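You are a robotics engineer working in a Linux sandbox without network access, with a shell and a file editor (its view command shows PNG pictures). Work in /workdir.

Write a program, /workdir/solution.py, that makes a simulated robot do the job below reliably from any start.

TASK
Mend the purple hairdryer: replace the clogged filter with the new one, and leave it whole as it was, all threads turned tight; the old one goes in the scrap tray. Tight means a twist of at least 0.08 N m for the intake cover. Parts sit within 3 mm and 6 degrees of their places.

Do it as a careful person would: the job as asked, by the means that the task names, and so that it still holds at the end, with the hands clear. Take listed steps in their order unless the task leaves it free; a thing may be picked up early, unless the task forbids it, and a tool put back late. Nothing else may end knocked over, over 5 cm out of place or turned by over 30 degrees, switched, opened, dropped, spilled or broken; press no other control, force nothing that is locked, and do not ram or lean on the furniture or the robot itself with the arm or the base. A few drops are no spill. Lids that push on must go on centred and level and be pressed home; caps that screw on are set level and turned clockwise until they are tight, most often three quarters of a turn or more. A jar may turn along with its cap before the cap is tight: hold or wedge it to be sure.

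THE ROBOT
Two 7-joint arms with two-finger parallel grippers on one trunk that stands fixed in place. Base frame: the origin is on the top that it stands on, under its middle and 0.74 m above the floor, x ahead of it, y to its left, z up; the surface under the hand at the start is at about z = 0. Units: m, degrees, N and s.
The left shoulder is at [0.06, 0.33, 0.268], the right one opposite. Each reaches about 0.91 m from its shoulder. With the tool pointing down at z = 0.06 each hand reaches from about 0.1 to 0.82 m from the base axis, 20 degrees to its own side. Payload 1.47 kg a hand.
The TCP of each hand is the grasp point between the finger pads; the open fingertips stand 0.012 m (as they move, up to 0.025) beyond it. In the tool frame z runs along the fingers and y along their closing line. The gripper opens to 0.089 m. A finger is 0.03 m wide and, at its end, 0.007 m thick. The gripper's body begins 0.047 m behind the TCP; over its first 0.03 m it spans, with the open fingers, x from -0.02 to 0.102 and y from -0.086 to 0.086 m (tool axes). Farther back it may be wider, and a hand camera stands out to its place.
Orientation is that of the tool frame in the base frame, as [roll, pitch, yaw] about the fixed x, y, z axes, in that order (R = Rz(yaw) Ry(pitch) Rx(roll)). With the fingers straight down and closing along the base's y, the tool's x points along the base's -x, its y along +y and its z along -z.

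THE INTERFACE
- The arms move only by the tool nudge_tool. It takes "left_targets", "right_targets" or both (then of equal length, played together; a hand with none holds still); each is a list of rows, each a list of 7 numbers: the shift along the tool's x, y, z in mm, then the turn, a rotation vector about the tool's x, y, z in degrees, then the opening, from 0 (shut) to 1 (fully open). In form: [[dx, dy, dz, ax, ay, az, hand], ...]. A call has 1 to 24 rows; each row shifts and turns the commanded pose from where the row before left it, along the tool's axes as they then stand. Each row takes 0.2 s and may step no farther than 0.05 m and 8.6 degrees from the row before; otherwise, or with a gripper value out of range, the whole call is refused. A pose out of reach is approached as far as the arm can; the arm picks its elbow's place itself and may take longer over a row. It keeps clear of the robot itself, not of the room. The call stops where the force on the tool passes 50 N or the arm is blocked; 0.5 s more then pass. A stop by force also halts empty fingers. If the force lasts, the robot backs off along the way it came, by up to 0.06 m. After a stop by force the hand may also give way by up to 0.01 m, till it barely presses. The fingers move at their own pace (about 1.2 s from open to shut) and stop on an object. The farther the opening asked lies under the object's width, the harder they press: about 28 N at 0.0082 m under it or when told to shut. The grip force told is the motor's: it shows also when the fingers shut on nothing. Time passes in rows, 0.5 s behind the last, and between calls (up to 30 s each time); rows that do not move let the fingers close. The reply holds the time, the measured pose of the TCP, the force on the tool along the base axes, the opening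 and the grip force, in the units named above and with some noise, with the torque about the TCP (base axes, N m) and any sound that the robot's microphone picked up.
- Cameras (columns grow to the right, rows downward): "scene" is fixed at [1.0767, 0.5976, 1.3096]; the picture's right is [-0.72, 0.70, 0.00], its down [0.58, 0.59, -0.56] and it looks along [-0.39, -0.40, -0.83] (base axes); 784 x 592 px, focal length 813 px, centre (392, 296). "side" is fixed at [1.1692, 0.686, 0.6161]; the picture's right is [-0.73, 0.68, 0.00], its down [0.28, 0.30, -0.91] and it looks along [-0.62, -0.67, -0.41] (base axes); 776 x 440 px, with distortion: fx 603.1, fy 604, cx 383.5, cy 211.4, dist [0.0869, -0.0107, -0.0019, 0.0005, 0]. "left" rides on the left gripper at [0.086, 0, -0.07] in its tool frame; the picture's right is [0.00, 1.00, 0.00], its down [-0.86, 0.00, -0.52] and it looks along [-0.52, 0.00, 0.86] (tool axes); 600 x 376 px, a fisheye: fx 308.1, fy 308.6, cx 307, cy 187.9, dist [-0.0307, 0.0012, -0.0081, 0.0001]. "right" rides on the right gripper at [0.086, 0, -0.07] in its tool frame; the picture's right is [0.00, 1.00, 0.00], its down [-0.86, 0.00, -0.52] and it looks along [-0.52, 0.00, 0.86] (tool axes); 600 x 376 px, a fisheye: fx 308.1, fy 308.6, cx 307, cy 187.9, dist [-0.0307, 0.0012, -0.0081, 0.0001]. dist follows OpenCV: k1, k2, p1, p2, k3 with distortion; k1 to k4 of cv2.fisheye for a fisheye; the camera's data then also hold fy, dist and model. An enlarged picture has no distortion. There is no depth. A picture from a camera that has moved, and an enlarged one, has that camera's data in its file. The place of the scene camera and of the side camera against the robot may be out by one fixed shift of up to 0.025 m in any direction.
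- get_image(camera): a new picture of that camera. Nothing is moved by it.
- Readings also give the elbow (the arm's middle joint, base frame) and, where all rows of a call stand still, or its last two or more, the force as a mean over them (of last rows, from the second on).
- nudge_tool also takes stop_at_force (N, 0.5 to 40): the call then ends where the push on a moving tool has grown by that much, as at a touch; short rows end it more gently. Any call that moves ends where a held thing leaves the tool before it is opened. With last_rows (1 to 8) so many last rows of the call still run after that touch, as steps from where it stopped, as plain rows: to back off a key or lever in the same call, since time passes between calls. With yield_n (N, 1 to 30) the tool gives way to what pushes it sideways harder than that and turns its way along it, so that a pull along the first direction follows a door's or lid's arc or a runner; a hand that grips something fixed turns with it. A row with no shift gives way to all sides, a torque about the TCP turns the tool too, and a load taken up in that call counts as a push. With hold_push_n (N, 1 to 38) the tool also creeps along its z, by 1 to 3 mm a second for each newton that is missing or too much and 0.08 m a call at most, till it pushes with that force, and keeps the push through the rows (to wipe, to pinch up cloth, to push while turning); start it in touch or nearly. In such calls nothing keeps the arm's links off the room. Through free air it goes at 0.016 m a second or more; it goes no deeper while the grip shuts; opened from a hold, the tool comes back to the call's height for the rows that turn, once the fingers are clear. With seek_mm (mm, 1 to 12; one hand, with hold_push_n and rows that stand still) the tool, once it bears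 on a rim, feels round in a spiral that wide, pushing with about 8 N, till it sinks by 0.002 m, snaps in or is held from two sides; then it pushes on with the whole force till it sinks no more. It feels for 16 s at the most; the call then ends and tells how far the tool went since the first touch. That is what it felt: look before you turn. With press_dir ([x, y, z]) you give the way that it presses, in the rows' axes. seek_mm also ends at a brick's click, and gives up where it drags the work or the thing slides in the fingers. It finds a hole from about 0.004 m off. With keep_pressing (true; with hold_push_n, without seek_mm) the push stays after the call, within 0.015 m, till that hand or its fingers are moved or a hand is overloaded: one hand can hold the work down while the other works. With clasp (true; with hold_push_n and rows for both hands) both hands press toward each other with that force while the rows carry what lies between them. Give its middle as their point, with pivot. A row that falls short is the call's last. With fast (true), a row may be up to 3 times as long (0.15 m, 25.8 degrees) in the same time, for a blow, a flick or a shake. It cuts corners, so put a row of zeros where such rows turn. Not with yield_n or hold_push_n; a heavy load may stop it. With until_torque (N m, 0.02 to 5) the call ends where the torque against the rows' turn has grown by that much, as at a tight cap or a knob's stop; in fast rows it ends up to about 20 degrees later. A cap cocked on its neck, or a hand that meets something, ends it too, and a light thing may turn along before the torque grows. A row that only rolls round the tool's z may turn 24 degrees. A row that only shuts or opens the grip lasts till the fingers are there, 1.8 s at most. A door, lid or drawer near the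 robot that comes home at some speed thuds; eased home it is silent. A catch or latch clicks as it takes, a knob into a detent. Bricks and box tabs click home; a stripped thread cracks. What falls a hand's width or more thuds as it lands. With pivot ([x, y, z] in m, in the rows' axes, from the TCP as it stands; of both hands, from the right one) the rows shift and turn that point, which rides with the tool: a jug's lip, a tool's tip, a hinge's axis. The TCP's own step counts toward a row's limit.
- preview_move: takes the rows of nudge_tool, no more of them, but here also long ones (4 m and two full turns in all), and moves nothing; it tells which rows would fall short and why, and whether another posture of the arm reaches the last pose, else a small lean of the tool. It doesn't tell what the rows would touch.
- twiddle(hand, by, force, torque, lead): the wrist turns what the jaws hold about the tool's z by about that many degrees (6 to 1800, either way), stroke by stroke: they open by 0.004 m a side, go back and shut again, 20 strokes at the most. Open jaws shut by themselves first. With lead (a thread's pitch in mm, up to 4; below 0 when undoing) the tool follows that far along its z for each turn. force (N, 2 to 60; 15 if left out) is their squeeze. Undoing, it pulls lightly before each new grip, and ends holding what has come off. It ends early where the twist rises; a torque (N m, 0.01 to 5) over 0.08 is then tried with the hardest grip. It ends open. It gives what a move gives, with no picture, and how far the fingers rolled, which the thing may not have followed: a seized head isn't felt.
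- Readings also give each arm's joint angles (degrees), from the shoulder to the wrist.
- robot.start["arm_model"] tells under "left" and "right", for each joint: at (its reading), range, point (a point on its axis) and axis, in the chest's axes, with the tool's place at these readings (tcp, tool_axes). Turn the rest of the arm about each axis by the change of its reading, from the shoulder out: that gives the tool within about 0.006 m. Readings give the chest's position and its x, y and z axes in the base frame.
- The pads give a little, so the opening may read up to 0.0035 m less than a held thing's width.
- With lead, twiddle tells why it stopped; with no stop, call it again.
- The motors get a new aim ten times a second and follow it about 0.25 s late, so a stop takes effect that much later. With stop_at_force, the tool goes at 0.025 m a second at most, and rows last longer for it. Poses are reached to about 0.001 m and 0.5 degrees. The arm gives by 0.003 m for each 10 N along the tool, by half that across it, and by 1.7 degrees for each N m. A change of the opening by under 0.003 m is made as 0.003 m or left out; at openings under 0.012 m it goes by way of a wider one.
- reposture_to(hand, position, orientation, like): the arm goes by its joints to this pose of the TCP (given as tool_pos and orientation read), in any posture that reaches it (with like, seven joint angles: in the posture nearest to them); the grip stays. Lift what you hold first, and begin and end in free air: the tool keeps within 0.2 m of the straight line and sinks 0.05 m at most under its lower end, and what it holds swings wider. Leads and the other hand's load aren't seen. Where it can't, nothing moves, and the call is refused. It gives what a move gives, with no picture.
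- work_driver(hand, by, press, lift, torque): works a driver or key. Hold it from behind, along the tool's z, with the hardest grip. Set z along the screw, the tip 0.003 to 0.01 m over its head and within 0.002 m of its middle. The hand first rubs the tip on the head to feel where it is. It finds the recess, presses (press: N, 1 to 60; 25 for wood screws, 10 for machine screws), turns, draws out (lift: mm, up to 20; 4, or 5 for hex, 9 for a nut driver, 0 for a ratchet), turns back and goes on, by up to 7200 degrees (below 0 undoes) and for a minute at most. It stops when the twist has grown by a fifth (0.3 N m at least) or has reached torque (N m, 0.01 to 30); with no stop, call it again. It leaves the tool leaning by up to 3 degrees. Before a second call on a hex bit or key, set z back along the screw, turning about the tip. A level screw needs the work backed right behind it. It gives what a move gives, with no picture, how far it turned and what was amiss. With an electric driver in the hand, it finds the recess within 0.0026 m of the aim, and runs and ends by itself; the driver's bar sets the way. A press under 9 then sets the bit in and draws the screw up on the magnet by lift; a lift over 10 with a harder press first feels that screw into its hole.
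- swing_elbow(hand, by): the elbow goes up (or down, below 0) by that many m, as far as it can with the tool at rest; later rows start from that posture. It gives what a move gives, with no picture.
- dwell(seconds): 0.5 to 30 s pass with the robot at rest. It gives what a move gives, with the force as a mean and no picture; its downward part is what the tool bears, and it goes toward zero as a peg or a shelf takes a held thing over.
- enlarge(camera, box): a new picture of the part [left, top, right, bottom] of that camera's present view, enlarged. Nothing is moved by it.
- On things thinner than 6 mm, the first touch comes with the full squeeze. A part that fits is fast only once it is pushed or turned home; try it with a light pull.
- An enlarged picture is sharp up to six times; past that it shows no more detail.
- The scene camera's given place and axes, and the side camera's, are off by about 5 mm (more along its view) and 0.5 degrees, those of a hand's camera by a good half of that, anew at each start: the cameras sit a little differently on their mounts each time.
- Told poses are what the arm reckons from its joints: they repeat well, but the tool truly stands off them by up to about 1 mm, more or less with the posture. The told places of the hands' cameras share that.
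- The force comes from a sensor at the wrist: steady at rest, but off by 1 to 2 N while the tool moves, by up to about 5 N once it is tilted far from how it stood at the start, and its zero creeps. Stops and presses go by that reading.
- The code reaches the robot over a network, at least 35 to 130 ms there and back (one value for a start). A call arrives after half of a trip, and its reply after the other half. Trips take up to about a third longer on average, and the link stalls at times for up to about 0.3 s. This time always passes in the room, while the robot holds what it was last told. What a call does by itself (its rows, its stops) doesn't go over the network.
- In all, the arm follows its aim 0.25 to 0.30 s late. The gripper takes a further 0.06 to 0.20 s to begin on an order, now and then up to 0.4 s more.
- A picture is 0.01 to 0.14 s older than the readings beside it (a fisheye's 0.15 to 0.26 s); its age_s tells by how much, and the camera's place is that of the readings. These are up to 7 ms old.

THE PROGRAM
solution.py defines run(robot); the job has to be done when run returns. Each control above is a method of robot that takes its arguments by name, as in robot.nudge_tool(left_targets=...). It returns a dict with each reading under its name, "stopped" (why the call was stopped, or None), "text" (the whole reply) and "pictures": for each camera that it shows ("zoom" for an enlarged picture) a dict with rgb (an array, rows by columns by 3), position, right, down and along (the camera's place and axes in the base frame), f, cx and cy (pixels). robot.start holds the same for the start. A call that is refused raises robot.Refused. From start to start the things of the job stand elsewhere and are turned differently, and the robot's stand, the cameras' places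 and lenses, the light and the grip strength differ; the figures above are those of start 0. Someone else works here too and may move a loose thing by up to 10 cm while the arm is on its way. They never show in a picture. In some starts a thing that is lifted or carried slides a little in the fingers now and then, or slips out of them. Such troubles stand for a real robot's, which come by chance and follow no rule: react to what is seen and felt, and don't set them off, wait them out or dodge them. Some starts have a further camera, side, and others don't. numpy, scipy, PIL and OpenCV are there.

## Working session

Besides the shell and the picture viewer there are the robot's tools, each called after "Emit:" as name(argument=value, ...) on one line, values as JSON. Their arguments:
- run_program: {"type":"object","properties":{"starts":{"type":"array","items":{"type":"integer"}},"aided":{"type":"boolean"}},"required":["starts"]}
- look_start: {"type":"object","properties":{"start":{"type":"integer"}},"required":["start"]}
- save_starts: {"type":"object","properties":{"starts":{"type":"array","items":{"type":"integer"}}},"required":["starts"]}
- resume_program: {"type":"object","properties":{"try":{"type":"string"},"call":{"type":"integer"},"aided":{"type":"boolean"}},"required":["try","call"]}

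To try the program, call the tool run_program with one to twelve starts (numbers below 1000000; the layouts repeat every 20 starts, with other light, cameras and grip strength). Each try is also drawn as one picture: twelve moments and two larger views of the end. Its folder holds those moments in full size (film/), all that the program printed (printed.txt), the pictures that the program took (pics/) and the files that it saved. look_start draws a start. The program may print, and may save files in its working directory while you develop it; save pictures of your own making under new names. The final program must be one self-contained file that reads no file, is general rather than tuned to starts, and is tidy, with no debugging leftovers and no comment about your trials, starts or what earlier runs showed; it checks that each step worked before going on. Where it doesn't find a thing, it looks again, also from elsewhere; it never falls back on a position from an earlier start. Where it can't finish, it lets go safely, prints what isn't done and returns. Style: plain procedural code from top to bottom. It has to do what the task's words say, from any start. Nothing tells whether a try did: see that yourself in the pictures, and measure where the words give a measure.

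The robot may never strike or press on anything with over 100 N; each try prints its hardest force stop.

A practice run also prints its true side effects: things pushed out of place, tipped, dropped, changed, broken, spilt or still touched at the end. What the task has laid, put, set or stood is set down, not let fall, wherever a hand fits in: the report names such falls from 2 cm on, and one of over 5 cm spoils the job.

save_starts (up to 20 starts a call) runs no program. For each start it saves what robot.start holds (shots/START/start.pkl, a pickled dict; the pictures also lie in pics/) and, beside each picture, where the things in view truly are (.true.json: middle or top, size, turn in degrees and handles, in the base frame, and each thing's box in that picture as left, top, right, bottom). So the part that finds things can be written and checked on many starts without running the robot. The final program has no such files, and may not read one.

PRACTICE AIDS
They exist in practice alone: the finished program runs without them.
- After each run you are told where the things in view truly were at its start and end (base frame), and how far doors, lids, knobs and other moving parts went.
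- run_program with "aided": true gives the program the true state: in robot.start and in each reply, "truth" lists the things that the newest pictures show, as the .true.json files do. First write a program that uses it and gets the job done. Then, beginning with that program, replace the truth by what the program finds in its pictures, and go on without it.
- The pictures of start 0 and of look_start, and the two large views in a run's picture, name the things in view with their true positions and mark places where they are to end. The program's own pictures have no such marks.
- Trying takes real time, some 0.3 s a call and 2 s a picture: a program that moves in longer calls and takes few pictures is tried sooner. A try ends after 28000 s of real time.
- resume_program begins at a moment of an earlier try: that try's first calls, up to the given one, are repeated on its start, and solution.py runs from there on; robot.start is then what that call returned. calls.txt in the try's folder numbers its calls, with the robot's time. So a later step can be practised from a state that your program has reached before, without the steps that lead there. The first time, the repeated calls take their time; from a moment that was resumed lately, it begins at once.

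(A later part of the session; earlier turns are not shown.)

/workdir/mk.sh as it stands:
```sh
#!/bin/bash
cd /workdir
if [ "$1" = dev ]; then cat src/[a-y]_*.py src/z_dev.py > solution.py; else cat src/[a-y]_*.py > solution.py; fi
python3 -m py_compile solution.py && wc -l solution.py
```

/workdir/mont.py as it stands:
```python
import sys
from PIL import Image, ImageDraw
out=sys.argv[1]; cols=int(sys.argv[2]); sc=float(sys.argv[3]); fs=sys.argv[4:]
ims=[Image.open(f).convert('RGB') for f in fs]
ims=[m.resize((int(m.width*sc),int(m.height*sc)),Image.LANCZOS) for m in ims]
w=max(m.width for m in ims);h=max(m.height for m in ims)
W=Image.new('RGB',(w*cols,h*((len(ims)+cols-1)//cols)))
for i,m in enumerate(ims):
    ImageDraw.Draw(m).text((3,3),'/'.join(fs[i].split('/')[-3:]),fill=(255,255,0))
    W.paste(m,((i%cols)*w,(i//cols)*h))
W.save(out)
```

Emit:
resume_program(try="runs/056_start215", call=337, aided=true)

```text
start 215: the program ran to its end; ended at 591 s after 14 calls; force stops 0; side effects: dr cover is still touched; picture: runs/057_start215/film.png
truly, at the start (base frame, m): new filter middle [0.547, -0.223, 0.021], turned 135.0 degrees; intake cover middle [0.436, -0.134, 0.173], turned 135.0 degrees; scrap top [0.135, 0.105, 0.004], turned 165.0 degrees; purple hairdryer middle [0.393, -0.09, 0.093], turned 135.0 degrees; dryer service board middle [0.391, -0.223, 0.004], turned 135.0 degrees; dryer holder middle [0.405, -0.103, 0.07], turned 135.0 degrees; dryer leaflet middle [0.36, -0.574, 0.133], turned 135.0 degrees
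truly, at the end (base frame, m): 
scene
right
close
gripped [179.7, -0.1, 27.6] [0.06, -0.01, -0.02] 0.0568
turned [179.6, -0.1, 27.1] [0.04, -0.01, 0.0]
turned [179.6, -0.1, 26.4] [0.01, 0.01, -0.01]
turned [179.7, -0.2, 25.8] [0.03, -0.06, 0.12]
turned [179.7, -0.1, 25.0] [0.09, 0.06, 0.1]
turned [179.7, -0.1, 24.5] [0.08, -0.02, 0.12]
turned [179.7, -0.2, 23.7] [0.07, -0.01, 0.12]
```

```bash
cd /workdir && cp solution.py checker.py && cp final_solution.py solution.py && md5sum solution.py
```

```text
e8e1838bb28fe8c336a5006a0d269038  solution.py
```

```bash
cd /workdir && ./mk.sh dev
```

```text
1860 solution.py
```

Emit:
run_program(starts=[215,223,211], aided=true)

```text
start 215: the program ran to its end; ended at 518 s after 319 calls; force stops 0; side effects: none; picture: runs/058_start215/film.png
truly, at the start (base frame, m): new filter middle [0.547, -0.223, 0.021], turned 135.0 degrees; intake cover middle [0.436, -0.134, 0.173], turned 135.0 degrees; scrap top [0.135, 0.105, 0.004], turned 165.0 degrees; purple hairdryer middle [0.393, -0.09, 0.093], turned 135.0 degrees; dryer service board middle [0.391, -0.223, 0.004], turned 135.0 degrees; dryer holder middle [0.405, -0.103, 0.07], turned 135.0 degrees; dryer leaflet middle [0.36, -0.574, 0.133], turned 135.0 degrees
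truly, at the end (base frame, m): new filter middle [0.437, -0.133, 0.169], turned -164.0 degrees; intake cover middle [0.437, -0.133, 0.173], turned 179.0 degrees; clogged filter middle [0.137, 0.105, 0.017], turned -172.0 degrees; scrap top [0.135, 0.105, 0.004], turned 165.0 degrees; dryer leaflet middle [0.36, -0.574, 0.133], turned 135.0 degrees

start 223: the program ran to its end; ended at 500 s after 324 calls; force stops 0; side effects: none; picture: runs/058_start223/film.png
truly, at the start (base frame, m): new filter middle [0.694, 0.079, 0.021], turned 180.0 degrees; intake cover middle [0.553, 0.064, 0.173], turned 180.0 degrees; scrap top [0.153, 0.134, 0.004], turned -149.0 degrees; purple hairdryer middle [0.492, 0.064, 0.093], turned 180.0 degrees; dryer holder middle [0.509, 0.064, 0.07], turned 180.0 degrees; dryer service board middle [0.584, -0.031, 0.004], turned 180.0 degrees
truly, at the end (base frame, m): new filter middle [0.553, 0.063, 0.169], turned 80.0 degrees; lint screen middle [0.553, 0.063, 0.178], turned 169.0 degrees; intake cover middle [0.553, 0.064, 0.173], turned -176.0 degrees; clogged filter middle [0.154, 0.135, 0.017], turned 145.0 degrees; scrap top [0.153, 0.134, 0.004], turned -149.0 degrees

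start 211: the program ran to its end; ended at 641 s after 400 calls; force stops 0; side effects: none; picture: runs/058_start211/film.png
truly, at the start (base frame, m): new filter middle [0.694, 0.079, 0.021], turned 180.0 degrees; intake cover middle [0.553, 0.064, 0.173], turned 180.0 degrees; scrap top [0.155, -0.004, 0.004], turned -164.0 degrees; purple hairdryer middle [0.491, 0.064, 0.093], turned 180.0 degrees; dryer holder middle [0.509, 0.064, 0.07], turned -180.0 degrees
truly, at the end (base frame, m): new filter middle [0.553, 0.064, 0.169], turned 173.0 degrees; lint screen middle [0.553, 0.063, 0.178], turned 34.0 degrees; intake cover middle [0.553, 0.064, 0.173], turned -177.0 degrees; clogged filter middle [0.156, -0.004, 0.017], turned -140.0 degrees; scrap top [0.155, -0.004, 0.004], turned -164.0 degrees
```

```bash
cd /workdir && cp final_solution.py solution.py; grep -v -E "^$|settled|parked|preview" runs/058_start215/printed.txt | cut -c1-170 | tail -n +14 | head -80; for s in 223 211; do echo == $s; grep -B6 -A3 "PULL APART" runs/058_start$s/printed.txt | cut -c1-190; done
```

```text
    50 75s intake cover [ 430.6 -138.8  187.7] tilt 0.4 n 90 q 1.00 T [436, -134, 173] tilt 0 err [-5.4 -4.8 -1.3] 0.2s
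    53 79s intake cover [ 439.5 -137.6  188. ] tilt 0.5 n 90 q 1.00 T [436, -134, 173] tilt 0 err [ 3.5 -3.6 -1. ] 0.2s
    56 83s intake cover [ 438.3 -128.6  187.7] tilt 0.4 n 90 q 1.00 T [436, -134, 173] tilt 0 err [ 2.3  5.4 -1.3] 0.2s
    cal right [ 434.5 -133.8  187.2] [-5.7 -2.4 -0.5] [-0.1 -0.1 -0. ] handle 135.0
    62 87s new filter [ 544.4 -222.    34.4] tilt 0.1 n 224 q 0.49 T [547, -223, 21] tilt 0 err [-2.6  1.   0.4] 0.8s
Done: find the dryer, the new filter and the tray
    71 97s intake cover [ 434.4 -133.8  187.1] tilt 0.5 n 90 q 1.00 T [436, -134, 173] tilt 0 err [-1.6  0.2 -1.9] 0.2s
    74 99s intake cover [ 434.3 -133.4  187.3] tilt 0.5 n 90 q 1.00 T [436, -134, 173] tilt 0 err [-1.7  0.6 -1.7] 0.1s
    78 104s intake cover [ 434.5 -133.6  187.3] tilt 0.5 n 90 q 1.00 T [436, -134, 173] tilt 0 err [-1.5  0.4 -1.7] 0.1s
    # 81 twiddle right [0.4358, -0.1329, 0.1932] F [-0.1, -0.1, 0.4] T [0.03, -0.02, -0.01] w 0.0564 ['fingers rolled: -600.0', 'strokes: 4', 'stopped: it has come off it
    grasped 82 right 0.0564 [0.1, -0.5, 0.1]
    88 165s intake cover [ 365.6 -257.9  273.5] tilt 0.5 n 87 q 0.91 T [367, -258, 259] tilt 1 err [-1.4  0.1 -2.5] 0.2s
    91 170s intake cover [ 365.9 -257.2   62.9] tilt 0.3 n 90 q 1.00 T [368, -257, 48] tilt 1 err [-2.1 -0.2 -2.1] 0.2s
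    # 97 nudge_tool right [0.3689, -0.2574, 0.0355] F [-0.1, -0.1, 0.4] T [0.01, 0.02, -0.01] w 0.0564 ['TOUCH']
    lowered intake cover [ 366.5 -257.8   36.5] 2.7
    102 187s intake cover [ 367.4 -258.1   38.8] tilt 0.2 n 90 q 1.00 T [370, -258, 24] tilt 0 err [-2.6 -0.1 -2.2] 0.2s
Done: unscrew the intake cover
    105 189s lint screen [ 433.9 -133.2  182.9] tilt 0.6 n 90 q 0.99 T [436, -133, 178] tilt 0 err [-2.1 -0.2 -1.1] 0.2s
    108 191s lint screen [ 434.  -133.6  182.4] tilt 0.6 n 89 q 0.98 T [436, -133, 178] tilt 0 err [-2.  -0.6 -1.6] 0.2s
    112 196s lint screen [ 434.  -133.6  182.2] tilt 0.6 n 90 q 0.99 T [436, -133, 178] tilt 0 err [-2.  -0.6 -1.8] 0.1s
    grasped 113 right 0.0456 [-0.1, -0.2, 0.6]
    119 205s lint screen [513.3  14.4 261.2] tilt 1.3 n 71 q 0.65 T [515, 14, 257] tilt 0 err [-1.7  0.4 -1.8] 0.6s
    122 209s lint screen [514.4  13.8  41.8] tilt 0.9 n 74 q 0.71 T [517, 14, 37] tilt 1 err [-2.6 -0.2 -2.2] 0.5s
    # 131 nudge_tool right [0.5154, 0.0143, 0.0229] F [0.1, -0.4, 1.3] T [0.03, 0.08, 0.0] w 0.0456 ['TOUCH']
    lowered lint screen [514.5  14.2  16.3] -2.3
    136 228s lint screen [514.1  14.5  11.5] tilt 0.6 n 90 q 0.99 T [517, 15, 6] tilt 0 err [-2.9 -0.5 -0.5] 0.2s
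Done: lift off the lint screen
    139 231s clogged filter [ 432.7 -133.1  182.1] tilt 0.1 n 215 q 0.90 T [435, -134, 169] tilt 0 err [-2.3  0.9  0.1] 0.2s
    142 233s clogged filter [ 432.8 -133.3  181.4] tilt 0.3 n 214 q 0.91 T [435, -134, 169] tilt 0 err [-2.2  0.7 -0.6] 0.2s
    146 238s clogged filter [ 432.9 -133.6  180.9] tilt 0.6 n 214 q 0.92 T [435, -134, 169] tilt 0 err [-2.1  0.4 -1.1] 0.1s
    grasped 147 right 0.0392 [0.5, -0.3, 0.6]
    153 248s clogged filter [169.6 102.1 257.2] tilt 0.3 n 279 q 0.82 T [172, 103, 246] tilt 0 err [-2.4 -0.9 -1.8] 0.2s
    156 252s clogged filter [134.1 102.9  59.5] tilt 0.7 n 281 q 0.82 T [136, 104, 48] tilt 0 err [-1.9 -1.1 -1.5] 0.2s
    # 161 nudge_tool right [0.1349, 0.1047, 0.0414] F [0.2, -0.6, 0.6] T [0.08, 0.01, 0.0] w 0.0392 ['TOUCH']
    lowered clogged filter [134. 104.  30.] -1.2
    166 268s clogged filter [135.  104.   29.5] tilt 0.4 n 246 q 0.81 T [137, 105, 17] tilt 0 err [-2.  -1.  -0.5] 0.3s
Done: lay the clogged filter in the scrap tray
    172 275s new filter [ 544.3 -222.1   34.5] tilt 0.1 n 213 q 0.47 T [547, -223, 21] tilt 0 err [-2.7  0.9  0.5] 0.7s
    fallen? 172 new filter None ([0.547, -0.223, 0.021], 0)
    176 287s new filter [ 545.2 -222.1   33.5] tilt 0.2 n 267 q 0.62 T [547, -223, 21] tilt 0 err [-1.8  0.9 -0.5] 0.6s
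    180 293s new filter [ 545.  -222.2   33. ] tilt 0.5 n 259 q 0.56 T [547, -223, 21] tilt 0 err [-2.   0.8 -1. ] 0.5s
    grasped 189 right 0.0388 [-0.3, -0.4, 0.5]
    193 308s fan hub None T [392, -90, 93] tilt 0 0.1s
  trying again: the fan hub is not seen in the dryer
    196 312s fan hub [ 434.9 -134.5  151.8] tilt 0.6 n 90 q 0.99 T [392, -90, 93] tilt 0 0.2s
    197 312s new filter [ 432.6 -134.2  291.8] tilt 0.5 n 270 q 0.49 T [435, -134, 280] tilt 0 err [-2.4 -0.2 -2.2] 0.7s
    200 316s new filter [ 435.  -133.6  196.8] tilt 0.4 n 237 q 0.45 T [437, -134, 185] tilt 0 err [-2.   0.4 -1.2] 0.7s
    # 205 nudge_tool right [0.436, -0.1337, 0.1917] F [-0.4, -0.7, 1.0] T [0.0, -0.04, 0.0] w 0.0388 ['TOUCH']
    lowered new filter [ 434.5 -133.8  180.7] 5.6
    210 329s new filter [ 434.3 -133.1  187.4] tilt 0.2 n 187 q 0.52 T [437, -133, 175] tilt 0 err [-2.7 -0.1 -0.6] 0.7s
    213 333s new filter [ 434.3 -132.8  186.8] tilt 0.2 n 190 q 0.50 T [437, -133, 175] tilt 0 err [-2.7  0.2 -1.2] 0.5s
    # 215 nudge_tool right [0.4351, -0.1334, 0.2052] F [-0.2, -0.3, 1.8] T [0.05, 0.02, -0.01] w 0.0 ['TOUCH']
    felt 15 180.2 -7.0
    218 344s new filter [ 434.6 -132.8  181.2] tilt 0.3 n 193 q 0.55 T [437, -133, 169] tilt 0 err [-2.4  0.2 -0.8] 0.5s
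Done: put in the new filter
    221 347s lint screen [514.1  14.3  10.6] tilt 0.4 n 89 q 0.97 T [517, 15, 6] tilt 0 err [-2.9 -0.7 -1.4] 0.2s
    224 350s lint screen [514.4  14.8  10.5] tilt 0.2 n 90 q 0.99 T [517, 15, 6] tilt 0 err [-2.6 -0.2 -1.5] 0.2s
    228 355s lint screen [514.2  15.1  10.7] tilt 0.3 n 90 q 0.99 T [517, 15, 6] tilt 0 err [-2.8  0.1 -1.3] 0.1s
    grasped 234 right 0.0456 [0.0, -0.6, 0.3]
    238 368s new filter [ 434.6 -132.5  181.7] tilt 0.2 n 189 q 0.54 T [437, -133, 169] tilt 0 err [-2.4  0.5 -0.3] 0.5s
    239 368s lint screen [ 433.  -133.2  283.6] tilt 0.5 n 90 q 0.99 T [435, -133, 279] tilt 1 err [-2.  -0.2 -2.4] 0.1s
    242 370s lint screen [ 434.3 -133.4  198.1] tilt 0.2 n 90 q 0.99 T [436, -133, 194] tilt 0 err [-1.7 -0.4 -1.9] 0.1s
    lowered lint screen [ 434.8 -133.1  182.8] None
    256 386s lint screen [ 434.8 -133.   182.9] tilt 0.5 n 89 q 0.97 T [437, -133, 178] tilt 0 err [-2.2 -0.  -1.1] 0.2s
    259 388s lint screen [ 434.8 -133.5  182.6] tilt 0.5 n 90 q 0.99 T [437, -133, 178] tilt 0 err [-2.2 -0.5 -1.4] 0.1s
Done: put back the lint screen
    262 391s intake cover [ 367.5 -258.    38.8] tilt 0.2 n 90 q 1.00 T [370, -258, 24] tilt 0 err [-2.5  0.  -2.2] 0.2s
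    267 407s intake cover [ 367.8 -258.    38. ] tilt 0.2 n 90 q 1.00 T [370, -258, 24] tilt 0 err [-2.2  0.  -3. ] 0.1s
    271 412s intake cover [ 367.7 -257.8   39.2] tilt 0.2 n 90 q 1.00 T [370, -258, 24] tilt 0 err [-2.3  0.2 -1.8] 0.1s
    grasped 279 right 0.0564 [0.1, -0.4, 0.7]
    283 426s lint screen [ 434.9 -133.4  182.4] tilt 0.4 n 90 q 0.99 T [437, -133, 178] tilt 0 err [-2.1 -0.4 -1.6] 0.1s
    284 426s intake cover [ 434.2 -134.7  300.4] tilt 0.2 n 90 q 1.00 T [436, -135, 286] tilt 0 err [-1.8  0.3 -1.6] 0.1s
    287 428s intake cover [ 434.9 -133.5  219.9] tilt 0.1 n 90 q 1.00 T [436, -133, 206] tilt 0 err [-1.1 -0.5 -2.1] 0.1s
    # 292 nudge_tool right [0.4353, -0.1327, 0.1878] F [-0.4, -0.9, 1.1] T [0.06, -0.01, -0.01] w 0.0564 ['TOUCH']
    lowered intake cover [ 434.5 -133.8  187.2] 4.2
    297 442s intake cover [ 434.3 -133.   191.5] tilt 0.3 n 90 q 1.00 T [436, -133, 177] tilt 0 err [-1.7  0.  -2.5] 0.2s
    300 444s intake cover [ 434.6 -133.2  191.9] tilt 0.4 n 90 q 1.00 T [436, -133, 177] tilt 0 err [-1.4 -0.2 -2.1] 0.1s
    303 446s intake cover [ 434.6 -133.2  191.8] tilt 0.3 n 90 q 1.00 T [436, -133, 177] tilt 0 err [-1.4 -0.2 -2.2] 0.1s
    307 451s intake cover [ 434.6 -133.3  191.5] tilt 0.3 n 90 q 1.00 T [436, -133, 177] tilt 0 err [-1.4 -0.3 -2.5] 0.1s
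    # 308 twiddle right [0.4361, -0.1333, 0.1837] F [0.3, -0.3, 0.6] T [0.04, 0.04, -0.02] w 0.0708 ['fingers rolled: 522.0', 'strokes: 6', 'stopped: the twist at the wri
== 223
== 211
    grasped 123 left 0.0459 [-0.2, 0.1, 0.2]
    129 210s lint screen [337.5 -24.9 260.1] tilt 0.3 n 90 q 0.99 T [338, -24, 254] tilt 0 err [-0.5 -0.9 -0.9] 0.2s
    133 218s lint screen [337.1 -25.6  41.8] tilt 0.6 n 90 q 0.99 T [337, -25, 36] tilt 1 err [ 0.1 -0.6 -0.2] 0.2s
    settled 3 [-0.2  0.2 -0. ]
    # 137 nudge_tool left [0.3371, -0.0243, 0.0451] F [-0.3, -0.1, 0.8] T [0.02, -0.05, 0.0] w 0.0459 ['TOUCH']
    lowered lint screen [336.9 -24.7  16.3] 19.6
    PULL APART 137
    grasped 151 right 0.0392 [-0.4, -1.7, 0.0]
    parked right [16, -12, -6, 141, 96, 81, -40] [-13, -10, -6, 99, -1, 91, 1]
    PULLED 157
```

```bash
cd /workdir && awk '$1>=270{printf "%s:%s:%s ", $1,$2,$4}' runs/056_start215/calls.txt; echo; ls runs/056_start223/pics | grep png | tr '\n' ' '; echo; ls runs/056_start221/pics | grep png | tail -62| tr '\n' ' '; cat > solution.py <<'EOF'
def run(robot):
    for r in [robot.start] + [robot.get_image(camera=c) for c in ('scene', 'right')]:
        t = r.get('truth') or []
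        t = t['things'] if isinstance(t, dict) else t
        print([(x['name'], x.get('centre'), x.get('tilt')) for x in t])
EOF
```

```text
270:442.0:enlarge 271:442.3:preview_move 272:444.0:nudge_tool 273:444.1:enlarge 274:445.1:nudge_tool 275:448.9:nudge_tool 276:449.9:nudge_tool 277:452.0:nudge_tool 278:452.1:preview_move 279:453.4:nudge_tool 280:453.5:enlarge 281:453.8:preview_move 282:455.3:nudge_tool 283:455.4:enlarge 284:455.7:preview_move 285:458.4:nudge_tool 286:458.5:enlarge 287:458.8:preview_move 288:461.1:nudge_tool 289:461.2:enlarge 290:462.6:nudge_tool 291:465.1:nudge_tool 292:466.2:dwell 293:466.3:enlarge 294:467.3:nudge_tool 295:468.2:nudge_tool 296:469.0:nudge_tool 297:469.9:nudge_tool 298:470.8:nudge_tool 299:473.0:nudge_tool 300:476.3:nudge_tool 301:476.4:preview_move 302:478.7:nudge_tool 303:478.8:enlarge 304:479.1:enlarge 305:479.4:preview_move 306:481.0:nudge_tool 307:481.1:enlarge 308:482.2:nudge_tool 309:487.7:nudge_tool 310:488.9:nudge_tool 311:490.2:nudge_tool 312:492.2:nudge_tool 313:492.4:preview_move 314:493.6:nudge_tool 315:493.8:enlarge 316:494.0:preview_move 317:495.5:nudge_tool 318:495.6:enlarge 319:495.9:preview_move 320:497.2:nudge_tool 321:497.3:enlarge 322:498.7:nudge_tool 323:501.2:nudge_tool 324:502.3:dwell 325:502.4:enlarge 326:552.2:twiddle 327:553.1:nudge_tool 328:555.2:nudge_tool 329:555.3:preview_move 330:556.6:nudge_tool 331:556.7:enlarge 332:558.5:nudge_tool 333:562.9:nudge_tool 334:564.1:nudge_tool 335:565.6:nudge_tool 336:568.9:nudge_tool 337:569.9:swing_elbow 
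000_left.png 000_right.png 000_scene.png 000_side.png 009_scene.png 010_right.png 011_left.png 012_side.png 013_left.png 014_scene.png 015_side.png 018_zoom.png 025_zoom.png 033_right.png 034_zoom.png 036_right.png 037_zoom.png 040_right.png 041_zoom.png 043_right.png 044_zoom.png 052_zoom.png 060_left.png 061_zoom.png 063_left.png 064_zoom.png 067_left.png 068_zoom.png 070_left.png 071_zoom.png 072_left.png 073_scene.png 074_side.png 077_zoom.png 078_left.png 079_scene.png 080_side.png 083_left.png 087_zoom.png 090_zoom.png 095_zoom.png 105_left.png 108_left.png 109_zoom.png 112_zoom.png 121_zoom.png 125_zoom.png 128_zoom.png 132_zoom.png 139_left.png 142_left.png 143_zoom.png 147_zoom.png 176_left.png 177_zoom.png 180_zoom.png 188_zoom.png 191_zoom.png 194_zoom.png 199_zoom.png 205_left.png 206_zoom.png 209_zoom.png 220_zoom.png 224_left.png 227_zoom.png 231_zoom.png 236_zoom.png 250_zoom.png 251_zoom.png 254_zoom.png 262_zoom.png 265_zoom.png 272_zoom.png 275_zoom.png 278_zoom.png 282_zoom.png 288_zoom.png 289_zoom.png 292_zoom.png 306_zoom.png 310_zoom.png 313_zoom.png 316_zoom.png 320_zoom.png 327_zoom.png 328_zoom.png 332_zoom.png 344_zoom.png 347_zoom.png 350_zoom.png 354_zoom.png 370_zoom.png 
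142_left.png 146_left.png 147_zoom.png 150_zoom.png 165_zoom.png 169_zoom.png 172_zoom.png 176_zoom.png 183_left.png 184_zoom.png 187_zoom.png 202_zoom.png 205_left.png 208_zoom.png 213_zoom.png 218_zoom.png 232_zoom.png 237_zoom.png 241_zoom.png 247_zoom.png 248_zoom.png 251_zoom.png 261_zoom.png 264_zoom.png 270_zoom.png 274_zoom.png 277_zoom.png 281_zoom.png 287_zoom.png 288_zoom.png 291_zoom.png 295_zoom.png 298_zoom.png 301_zoom.png 304_zoom.png 308_zoom.png 311_zoom.png 318_zoom.png 321_zoom.png 327_zoom.png 330_zoom.png 339_zoom.png 342_zoom.png 347_zoom.png 350_zoom.png 354_scene.png 355_right.png 356_left.png 357_side.png 360_zoom.png 363_zoom.png 366_zoom.png 369_zoom.png 373_zoom.png 380_zoom.png 381_zoom.png 384_zoom.png 393_zoom.png 396_zoom.png 400_zoom.png 404_zoom.png 411_zoom.png 
```

Emit:
resume_program(try="runs/056_start215", call=295, aided=true)

```text
start 215: the program ran to its end; ended at 468 s after 2 calls; force stops 0; side effects: none; picture: runs/059_start215/film.png
truly, at the start (base frame, m): new filter middle [0.547, -0.223, 0.021], turned 135.0 degrees; intake cover middle [0.436, -0.134, 0.173], turned 135.0 degrees; scrap top [0.135, 0.105, 0.004], turned 165.0 degrees; purple hairdryer middle [0.393, -0.09, 0.093], turned 135.0 degrees; dryer service board middle [0.391, -0.223, 0.004], turned 135.0 degrees; dryer holder middle [0.405, -0.103, 0.07], turned 135.0 degrees; dryer leaflet middle [0.36, -0.574, 0.133], turned 135.0 degrees
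truly, at the end (base frame, m): 
[('new filter', [0.437, -0.132, 0.169], 0), ('intake cover', [0.437, -0.286, 0.024], 0), ('scrap', None, None), ('dryer service board', [0.391, -0.223, 0.004], 0), ('dryer holder', [0.405, -0.102, 0.07], 0), ('purple hairdryer', [0.393, -0.09, 0.093], 0), ('dryer leaflet', [0.36, -0.574, 0.133], 0)]
[]
[]
```

```bash
cd /workdir && cp solution.py peek.py && cp final_solution.py solution.py && md5sum solution.py
```

```text
e8e1838bb28fe8c336a5006a0d269038  solution.py
```

```bash
cd /workdir && cat > solution.py <<'EOF'
def run(robot):
    for name, box in (('dryer', [405, 300, 465, 370]), ('tray', [525, 280, 595, 340])):
        t = robot.enlarge(camera='scene', box=box).get('truth') or []
        t = t['things'] if isinstance(t, dict) else t
        print(name, [(x['name'], x.get('centre'), x.get('tilt')) for x in t])
EOF
```

```text
(no output)
```

Emit:
resume_program(try="runs/056_start215", call=337, aided=true)

```text
start 215: the program ran to its end; ended at 570 s after 2 calls; force stops 0; side effects: none; picture: runs/060_start215/film.png
truly, at the start (base frame, m): new filter middle [0.547, -0.223, 0.021], turned 135.0 degrees; intake cover middle [0.436, -0.134, 0.173], turned 135.0 degrees; scrap top [0.135, 0.105, 0.004], turned 165.0 degrees; purple hairdryer middle [0.393, -0.09, 0.093], turned 135.0 degrees; dryer service board middle [0.391, -0.223, 0.004], turned 135.0 degrees; dryer holder middle [0.405, -0.103, 0.07], turned 135.0 degrees; dryer leaflet middle [0.36, -0.574, 0.133], turned 135.0 degrees
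truly, at the end (base frame, m): 
dryer []
tray []
```

```bash
cd /workdir && cp final_solution.py solution.py && md5sum solution.py; A=runs/056_start223/pics; B=runs/056_start221/pics; C=runs/056_start215/pics; python mont.py m.png 5 0.45 $(ls runs/060_start215/pics/*zoom.png | tail -2) $(ls $C/*zoom.png | tail -8 | head -1) $(ls $C/*zoom.png | tail -1) $A/147_zoom.png $A/177_zoom.png $A/188_zoom.png $A/191_zoom.png $B/208_zoom.png $B/232_zoom.png $B/295_zoom.png $B/311_zoom.png $B/327_zoom.png $B/342_zoom.png $B/347_zoom.png
```

```text
e8e1838bb28fe8c336a5006a0d269038  solution.py
```

View /workdir/m.png

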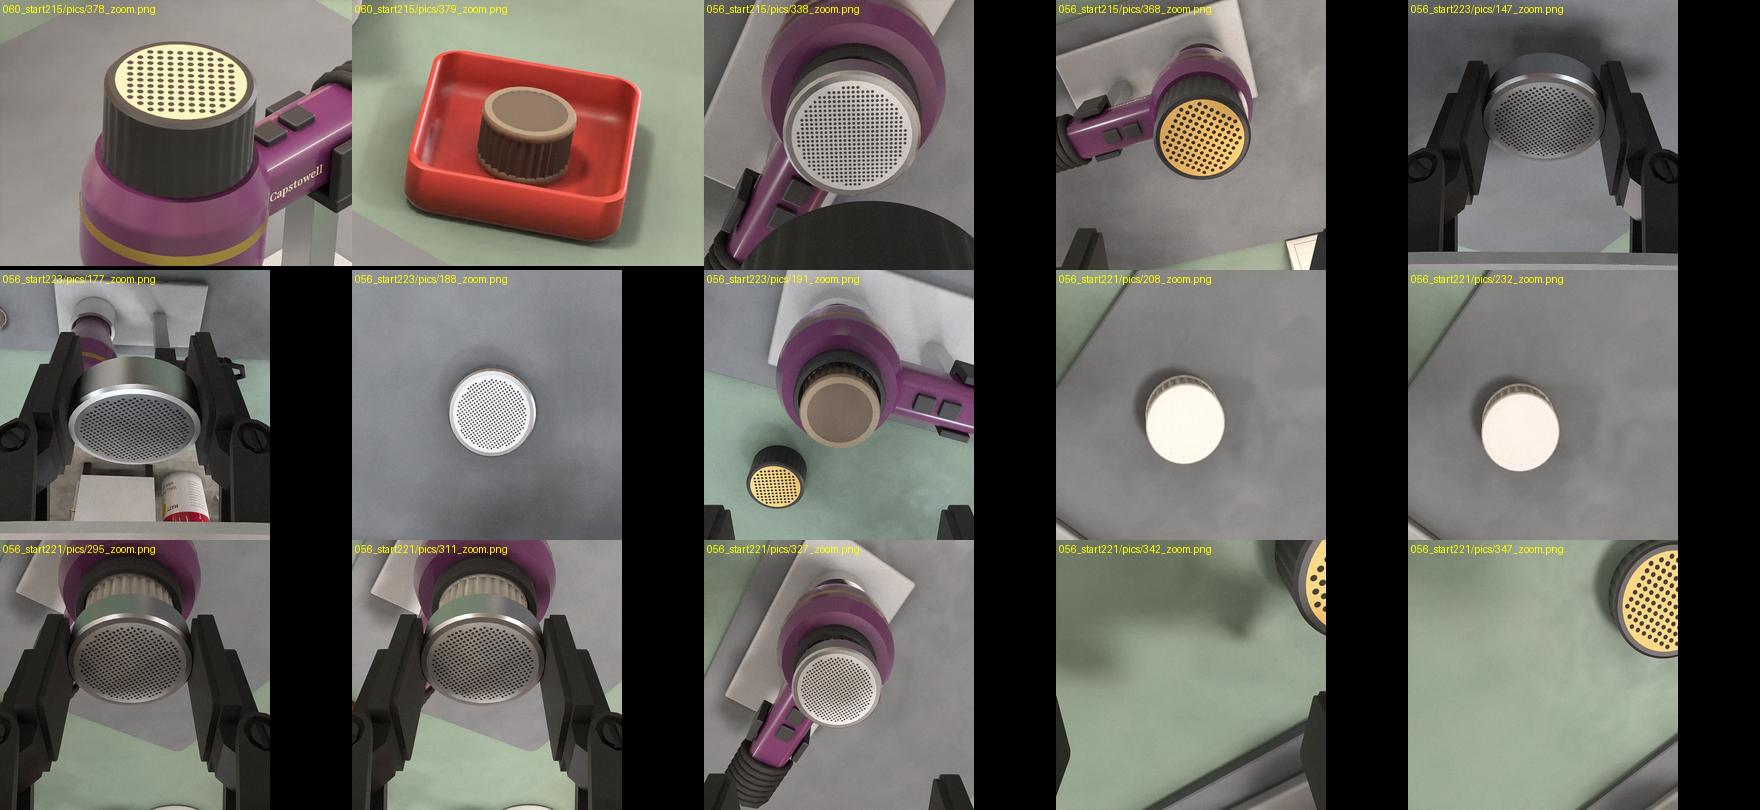

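```bash
cd /workdir && ./mk.sh && md5sum solution.py final_solution.py
```

```text
1776 solution.py
e8e1838bb28fe8c336a5006a0d269038  solution.py
e8e1838bb28fe8c336a5006a0d269038  final_solution.py
```

Emit:
run_program(starts=[224,225,226,227,228,229,230,231,232,233,234,235])

```text
start 224: the program ran to its end; ended at 460 s after 290 calls; force stops 0; side effects: none; picture: runs/061_start224/film.png
truly, at the start (base frame, m): new filter middle [0.511, -0.187, 0.021], turned 135.0 degrees; intake cover middle [0.401, -0.098, 0.173], turned 135.0 degrees; scrap top [0.087, 0.121, 0.004], turned 118.0 degrees; purple hairdryer middle [0.358, -0.055, 0.093], turned 135.0 degrees; dryer holder middle [0.37, -0.067, 0.07], turned 135.0 degrees; dryer service board middle [0.356, -0.187, 0.004], turned 135.0 degrees; scrap tray middle [0.087, 0.121, 0.012], turned 118.0 degrees
truly, at the end (base frame, m): new filter middle [0.402, -0.097, 0.169], turned -148.0 degrees; intake cover middle [0.402, -0.098, 0.173], turned 168.0 degrees; clogged filter middle [0.087, 0.12, 0.017], turned 128.0 degrees; scrap top [0.087, 0.121, 0.004], turned 118.0 degrees; dryer leaflet middle [0.326, -0.537, 0.133], turned 135.0 degrees
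Done: find the dryer, the new filter and the tray
Done: unscrew the intake cover
Done: lift off the lint screen
Done: lay the clogged filter in the scrap tray
  trying again: the fan hub is not seen in the dryer
Done: put in the new filter
Done: put back the lint screen
Done: screw the intake cover on tight
Done: take the hands clear

start 225: the program ran to its end; ended at 506 s after 326 calls; force stops 0; side effects: none; picture: runs/061_start225/film.png
truly, at the start (base frame, m): new filter middle [0.694, 0.079, 0.021], turned 180.0 degrees; intake cover middle [0.553, 0.064, 0.173], turned 180.0 degrees; scrap top [0.158, 0.095, 0.004], turned 144.0 degrees; purple hairdryer middle [0.491, 0.064, 0.093], turned 180.0 degrees; dryer holder middle [0.509, 0.064, 0.07], turned -180.0 degrees; dryer service board middle [0.584, -0.031, 0.004], turned -180.0 degrees
truly, at the end (base frame, m): new filter middle [0.553, 0.064, 0.169], turned 173.0 degrees; lint screen middle [0.552, 0.064, 0.178], turned -178.0 degrees; intake cover middle [0.553, 0.064, 0.173], turned 124.0 degrees; clogged filter middle [0.158, 0.094, 0.017], turned 141.0 degrees; scrap top [0.158, 0.095, 0.004], turned 144.0 degrees
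Done: find the dryer, the new filter and the tray
Done: unscrew the intake cover
Done: lift off the lint screen
Done: lay the clogged filter in the scrap tray
Done: put in the new filter
Done: put back the lint screen
Done: screw the intake cover on tight
Done: take the hands clear

start 226: the program ran to its end; ended at 508 s after 319 calls; force stops 0; side effects: none; picture: runs/061_start226/film.png
truly, at the start (base frame, m): new filter middle [0.547, -0.223, 0.021], turned 135.0 degrees; intake cover middle [0.436, -0.133, 0.173], turned 135.0 degrees; scrap top [0.099, 0.122, 0.004], turned 162.0 degrees; purple hairdryer middle [0.393, -0.09, 0.093], turned 135.0 degrees; dryer holder middle [0.405, -0.102, 0.07], turned 135.0 degrees; dryer service board middle [0.391, -0.223, 0.004], turned 135.0 degrees
truly, at the end (base frame, m): new filter middle [0.437, -0.133, 0.169], turned 150.0 degrees; intake cover middle [0.437, -0.133, 0.173], turned 133.0 degrees; clogged filter middle [0.099, 0.122, 0.017], turned 133.0 degrees; scrap top [0.099, 0.122, 0.004], turned 162.0 degrees; dryer leaflet middle [0.396, -0.609, 0.133], turned 135.0 degrees
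Done: find the dryer, the new filter and the tray
Done: unscrew the intake cover
Done: lift off the lint screen
Done: lay the clogged filter in the scrap tray
Done: put in the new filter
Done: put back the lint screen
Done: screw the intake cover on tight
Done: take the hands clear

start 227: the program ran to its end; ended at 580 s after 348 calls; force stops 0; side effects: none; picture: runs/061_start227/film.png
truly, at the start (base frame, m): new filter middle [0.511, -0.258, 0.021], turned 135.0 degrees; intake cover middle [0.401, -0.169, 0.173], turned 135.0 degrees; scrap top [0.161, 0.142, 0.004], turned 157.0 degrees; purple hairdryer middle [0.358, -0.125, 0.093], turned 135.0 degrees; dryer service board middle [0.356, -0.258, 0.004], turned 135.0 degrees; dryer leaflet middle [0.32, -0.613, 0.133], turned 135.0 degrees; dryer holder middle [0.37, -0.138, 0.07], turned 135.0 degrees
truly, at the end (base frame, m): new filter middle [0.402, -0.168, 0.169], turned 151.0 degrees; intake cover middle [0.401, -0.168, 0.173], turned 170.0 degrees; clogged filter middle [0.16, 0.144, 0.017], turned -171.0 degrees; scrap top [0.161, 0.142, 0.004], turned 157.0 degrees; dryer leaflet middle [0.32, -0.613, 0.133], turned 135.0 degrees; purple hairdryer middle [0.357, -0.125, 0.093], turned 136.0 degrees
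Done: find the dryer, the new filter and the tray
Done: unscrew the intake cover
Done: lift off the lint screen
Done: lay the clogged filter in the scrap tray
Done: put in the new filter
Done: put back the lint screen
Done: screw the intake cover on tight
Done: take the hands clear

start 228: the program ran to its end; ended at 511 s after 326 calls; force stops 0; side effects: none; picture: runs/061_start228/film.png
truly, at the start (base frame, m): new filter middle [0.694, 0.079, 0.021], turned 180.0 degrees; intake cover middle [0.553, 0.064, 0.173], turned 180.0 degrees; scrap top [0.158, -0.005, 0.004], turned -153.0 degrees; purple hairdryer middle [0.492, 0.064, 0.093], turned 180.0 degrees; dryer holder middle [0.509, 0.064, 0.07], turned 180.0 degrees; dryer service board middle [0.584, -0.031, 0.004], turned 180.0 degrees; scrap tray middle [0.158, -0.005, 0.012], turned -153.0 degrees
truly, at the end (base frame, m): new filter middle [0.554, 0.064, 0.169], turned 174.0 degrees; lint screen middle [0.554, 0.064, 0.178], turned 75.0 degrees; intake cover middle [0.553, 0.064, 0.173], turned 156.0 degrees; clogged filter middle [0.16, -0.006, 0.017], turned 136.0 degrees; scrap top [0.158, -0.005, 0.004], turned -153.0 degrees
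Done: find the dryer, the new filter and the tray
Done: unscrew the intake cover
Done: lift off the lint screen
Done: lay the clogged filter in the scrap tray
Done: put in the new filter
Done: put back the lint screen
Done: screw the intake cover on tight
Done: take the hands clear

start 229: the program ran to its end; ended at 588 s after 362 calls; force stops 0; side effects: none; picture: runs/061_start229/film.png
truly, at the start (base frame, m): new filter middle [0.476, -0.223, 0.021], turned 135.0 degrees; intake cover middle [0.366, -0.133, 0.173], turned 135.0 degrees; scrap top [0.064, 0.14, 0.004], turned 119.0 degrees; purple hairdryer middle [0.322, -0.09, 0.093], turned 135.0 degrees; dryer holder middle [0.335, -0.102, 0.07], turned 135.0 degrees; dryer service board middle [0.321, -0.223, 0.004], turned 135.0 degrees
truly, at the end (base frame, m): new filter middle [0.365, -0.133, 0.169], turned 152.0 degrees; intake cover middle [0.365, -0.134, 0.173], turned 72.0 degrees; clogged filter middle [0.066, 0.14, 0.017], turned 126.0 degrees; scrap top [0.064, 0.14, 0.004], turned 119.0 degrees; dryer leaflet middle [0.287, -0.58, 0.133], turned 135.0 degrees
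Done: find the dryer, the new filter and the tray
Done: unscrew the intake cover
Done: lift off the lint screen
Done: lay the clogged filter in the scrap tray
Done: put in the new filter
Done: put back the lint screen
Done: screw the intake cover on tight
Done: take the hands clear

start 230: the program ran to its end; ended at 590 s after 357 calls; force stops 0; side effects: none; picture: runs/061_start230/film.png
truly, at the start (base frame, m): new filter middle [0.694, 0.079, 0.021], turned 180.0 degrees; intake cover middle [0.553, 0.064, 0.173], turned 180.0 degrees; scrap top [0.172, 0.136, 0.004], turned -176.0 degrees; purple hairdryer middle [0.492, 0.064, 0.093], turned 180.0 degrees
truly, at the end (base frame, m): new filter middle [0.553, 0.064, 0.169], turned 173.0 degrees; lint screen middle [0.553, 0.064, 0.178], turned 31.0 degrees; intake cover middle [0.553, 0.064, 0.173], turned 170.0 degrees; clogged filter middle [0.172, 0.137, 0.017], turned 32.0 degrees; scrap top [0.172, 0.136, 0.004], turned -176.0 degrees
Done: find the dryer, the new filter and the tray
Done: unscrew the intake cover
Done: lift off the lint screen
Done: lay the clogged filter in the scrap tray
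Done: put in the new filter
Done: put back the lint screen
Done: screw the intake cover on tight
Done: take the hands clear

start 231: the program ran to its end; ended at 520 s after 331 calls; force stops 0; side effects: none; picture: runs/061_start231/film.png
truly, at the start (base frame, m): new filter middle [0.694, 0.079, 0.021], turned 180.0 degrees; intake cover middle [0.553, 0.064, 0.173], turned 180.0 degrees; scrap top [0.155, -0.004, 0.004], turned -164.0 degrees; purple hairdryer middle [0.492, 0.064, 0.093], turned 180.0 degrees; dryer holder middle [0.509, 0.064, 0.07], turned 180.0 degrees; dryer service board middle [0.584, -0.031, 0.004], turned 180.0 degrees; scrap tray middle [0.155, -0.004, 0.012], turned -164.0 degrees
truly, at the end (base frame, m): new filter middle [0.553, 0.064, 0.169], turned 174.0 degrees; lint screen middle [0.553, 0.063, 0.178], turned 174.0 degrees; intake cover middle [0.553, 0.064, 0.173], turned 155.0 degrees; clogged filter middle [0.153, -0.004, 0.017], turned 135.0 degrees; scrap top [0.155, -0.004, 0.004], turned -164.0 degrees
Done: find the dryer, the new filter and the tray
Done: unscrew the intake cover
Done: lift off the lint screen
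Done: lay the clogged filter in the scrap tray
Done: put in the new filter
  trying again: the lint screen is no longer seen where it was
Done: put back the lint screen
Done: screw the intake cover on tight
Done: take the hands clear

start 232: the program ran to its end; ended at 545 s after 312 calls; force stops 0; side effects: none; picture: runs/061_start232/film.png
truly, at the start (base frame, m): new filter middle [0.694, 0.079, 0.021], turned 180.0 degrees; intake cover middle [0.553, 0.064, 0.173], turned 180.0 degrees; scrap top [0.158, 0.167, 0.004], turned 161.0 degrees; purple hairdryer middle [0.492, 0.064, 0.093], turned 180.0 degrees; dryer holder middle [0.509, 0.064, 0.07], turned 180.0 degrees; scrap tray middle [0.158, 0.167, 0.012], turned 161.0 degrees; dryer service board middle [0.584, -0.031, 0.004], turned 180.0 degrees
truly, at the end (base frame, m): new filter middle [0.553, 0.065, 0.169], turned 174.0 degrees; lint screen middle [0.553, 0.064, 0.178], turned 122.0 degrees; intake cover middle [0.553, 0.065, 0.173], turned 36.0 degrees; clogged filter middle [0.157, 0.168, 0.017], turned -140.0 degrees; scrap top [0.158, 0.167, 0.004], turned 161.0 degrees
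Done: find the dryer, the new filter and the tray
Done: unscrew the intake cover
Done: lift off the lint screen
Done: lay the clogged filter in the scrap tray
Done: put in the new filter
Done: put back the lint screen
Done: screw the intake cover on tight
Done: take the hands clear

start 233: the program ran to its end; ended at 659 s after 403 calls; force stops 0; side effects: dr worn on the floor; picture: runs/061_start233/film.png
truly, at the start (base frame, m): new filter middle [0.476, -0.223, 0.021], turned 135.0 degrees; intake cover middle [0.366, -0.133, 0.173], turned 135.0 degrees; scrap top [0.087, 0.168, 0.004], turned 144.0 degrees; purple hairdryer middle [0.322, -0.09, 0.093], turned 135.0 degrees; dryer holder middle [0.335, -0.102, 0.07], turned 135.0 degrees; dryer service board middle [0.321, -0.223, 0.004], turned 135.0 degrees
truly, at the end (base frame, m): new filter middle [0.476, -0.223, 0.021], turned 135.0 degrees; lint screen middle [0.516, -0.009, 0.006], turned 138.0 degrees; intake cover middle [0.367, -0.286, 0.024], turned 44.0 degrees; clogged filter middle [1.335, -0.457, -0.72], turned 140.0 degrees; scrap top [0.087, 0.168, 0.004], turned 144.0 degrees; dryer leaflet middle [0.29, -0.573, 0.133], turned 135.0 degrees
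Done: find the dryer, the new filter and the tray
Done: unscrew the intake cover
Done: lift off the lint screen
  trying again: the right hand was stopped: stopped in row 16 (right hand): the held thing left the tool; the commanded pose is now the measured one
  trying again: the fingers met something above the table
Stopped, because the clogged filter is nowhere to be seen.
Not done: lay the clogged filter in the scrap tray; put in the new filter; put back the lint screen; screw the intake cover on tight; take the hands clear

start 234: the program ran to its end; ended at 508 s after 310 calls; force stops 0; side effects: none; picture: runs/061_start234/film.png
truly, at the start (base frame, m): new filter middle [0.547, -0.223, 0.021], turned 135.0 degrees; intake cover middle [0.436, -0.133, 0.173], turned 135.0 degrees; scrap top [0.126, 0.108, 0.004], turned 123.0 degrees; purple hairdryer middle [0.393, -0.09, 0.093], turned 135.0 degrees; dryer service board middle [0.391, -0.223, 0.004], turned 135.0 degrees; dryer holder middle [0.405, -0.102, 0.07], turned 135.0 degrees
truly, at the end (base frame, m): new filter middle [0.437, -0.133, 0.169], turned -164.0 degrees; intake cover middle [0.436, -0.133, 0.173], turned 136.0 degrees; clogged filter middle [0.126, 0.105, 0.017], turned -171.0 degrees; scrap top [0.126, 0.108, 0.004], turned 123.0 degrees; dryer leaflet middle [0.361, -0.578, 0.133], turned 134.0 degrees
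Done: find the dryer, the new filter and the tray
Done: unscrew the intake cover
Done: lift off the lint screen
Done: lay the clogged filter in the scrap tray
  trying again: the fan hub is not seen in the dryer
Done: put in the new filter
Done: put back the lint screen
Done: screw the intake cover on tight
Done: take the hands clear

start 235: the program ran to its end; ended at 508 s after 312 calls; force stops 0; side effects: none; picture: runs/061_start235/film.png
truly, at the start (base frame, m): new filter middle [0.547, -0.223, 0.021], turned 135.0 degrees; intake cover middle [0.436, -0.133, 0.173], turned 135.0 degrees; scrap top [0.135, 0.105, 0.004], turned 165.0 degrees; purple hairdryer middle [0.393, -0.09, 0.093], turned 135.0 degrees; dryer service board middle [0.391, -0.223, 0.004], turned 135.0 degrees; dryer leaflet middle [0.36, -0.574, 0.133], turned 135.0 degrees; dryer holder middle [0.405, -0.102, 0.07], turned 135.0 degrees
truly, at the end (base frame, m): new filter middle [0.437, -0.133, 0.169], turned -164.0 degrees; intake cover middle [0.436, -0.133, 0.173], turned -87.0 degrees; clogged filter middle [0.135, 0.105, 0.017], turned -173.0 degrees; scrap top [0.135, 0.105, 0.004], turned 165.0 degrees; dryer leaflet middle [0.36, -0.574, 0.133], turned 135.0 degrees
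Done: find the dryer, the new filter and the tray
Done: unscrew the intake cover
Done: lift off the lint screen
Done: lay the clogged filter in the scrap tray
  trying again: the fan hub is not seen in the dryer
Done: put in the new filter
Done: put back the lint screen
Done: screw the intake cover on tight
Done: take the hands clear
```

```bash
cd /workdir && md5sum solution.py final_solution.py && ls runs/061_start233/pics | grep png | awk -F_ '$1>=135' | tr '\n' ' '; echo; awk '$1>=130 && $1<=250{printf "%s:%s:%s ", $1,$2,substr($4,1,5)}' runs/061_start233/calls.txt
```

```text
e8e1838bb28fe8c336a5006a0d269038  solution.py
e8e1838bb28fe8c336a5006a0d269038  final_solution.py
136_right.png 137_zoom.png 140_zoom.png 150_zoom.png 153_zoom.png 156_zoom.png 161_zoom.png 173_zoom.png 176_zoom.png 180_scene.png 181_right.png 182_left.png 183_side.png 186_zoom.png 189_zoom.png 192_zoom.png 196_zoom.png 199_zoom.png 202_zoom.png 206_zoom.png 209_zoom.png 210_right.png 211_scene.png 212_side.png 215_zoom.png 218_zoom.png 221_zoom.png 226_zoom.png 229_zoom.png 232_zoom.png 236_right.png 247_zoom.png 250_zoom.png 253_scene.png 254_right.png 255_left.png 256_side.png 259_zoom.png 263_zoom.png 266_zoom.png 271_zoom.png 274_zoom.png 277_zoom.png 280_zoom.png 285_zoom.png 286_right.png 287_scene.png 288_side.png 291_zoom.png 295_zoom.png 298_zoom.png 303_zoom.png 309_zoom.png 312_zoom.png 315_zoom.png 319_zoom.png 324_left.png 325_scene.png 326_side.png 329_zoom.png 332_zoom.png 335_zoom.png 339_zoom.png 342_zoom.png 346_zoom.png 349_zoom.png 353_zoom.png 356_left.png 357_scene.png 358_side.png 361_zoom.png 364_zoom.png 367_zoom.png 370_zoom.png 376_zoom.png 380_zoom.png 383_zoom.png 386_zoom.png 391_left.png 392_scene.png 393_side.png 397_zoom.png 401_zoom.png 405_zoom.png 408_zoom.png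 415_right.png 416_scene.png 417_side.png 420_zoom.png 423_zoom.png 426_zoom.png 429_zoom.png 432_zoom.png 435_zoom.png 
130:224.0:enlar 131:224.3:previ 132:227.1:nudge 133:227.2:enlar 134:227.6:previ 135:229.0:nudge 136:229.1:enlar 137:230.5:nudge 138:232.9:nudge 139:234.1:dwell 140:234.2:enlar 141:235.1:nudge 142:236.0:nudge 143:238.0:nudge 144:240.2:nudge 145:242.3:nudge 146:242.4:previ 147:246.0:nudge 148:247.4:nudge 149:247.5:previ 150:250.9:nudge 151:251.1:enlar 152:251.9:previ 153:255.2:nudge 154:255.3:enlar 155:259.3:nudge 156:260.4:swing 157:260.5:get_i 158:260.6:get_i 159:260.7:get_i 160:260.8:get_i 161:261.0:previ 162:263.9:nudge 163:264.0:enlar 164:265.3:previ 165:269.0:nudge 166:269.1:enlar 167:270.6:previ 168:273.8:nudge 169:273.9:enlar 170:275.3:previ 171:278.9:nudge 172:279.0:enlar 173:280.3:previ 174:283.6:nudge 175:283.6:enlar 176:285.0:previ 177:288.2:nudge 178:288.4:enlar 179:289.7:previ 180:291.7:nudge 181:291.8:enlar 182:293.2:previ 183:296.9:nudge 184:297.0:enlar 185:298.4:get_i 186:298.5:get_i 187:298.6:get_i 188:298.8:previ 189:301.9:nudge 190:302.0:enlar 191:303.3:previ 192:306.9:nudge 193:307.0:enlar 194:308.3:previ 195:310.4:nudge 196:310.5:enlar 197:311.9:previ 198:317.3:nudge 199:319.5:nudge 200:319.6:enlar 201:321.1:previ 202:323.7:nudge 203:323.8:enlar 204:325.1:previ 205:328.3:nudge 206:328.5:enlar 207:329.7:previ 208:334.7:nudge 209:334.8:get_i 210:335.0:previ 211:340.6:nudge 212:346.7:nudge 213:352.1:nudge 214:354.3:nudge 215:355.6:nudge 216:358.8:nudge 217:358.9:previ 218:361.0:nudge 219:361.1:enlar 220:362.6:previ 221:365.1:nudge 222:365.2:enlar 223:370.7:nudge 224:371.6:swing 225:371.9:get_i 226:372.0:get_i 227:372.1:get_i 228:372.2:get_i 229:372.4:previ 230:375.2:nudge 231:375.3:enlar 232:376.7:previ 233:382.2:nudge 234:383.6:nudge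 235:383.7:enlar 236:385.1:previ 237:386.8:nudge 238:386.9:enlar 239:388.2:previ 240:393.6:nudge 241:396.6:nudge 242:396.8:enlar 243:398.0:previ 244:399.9:nudge 245:400.0:enlar 246:401.2:previ 247:404.9:nudge 248:405.0:enlar 249:406.3:previ 250:411.3:nudge 
```

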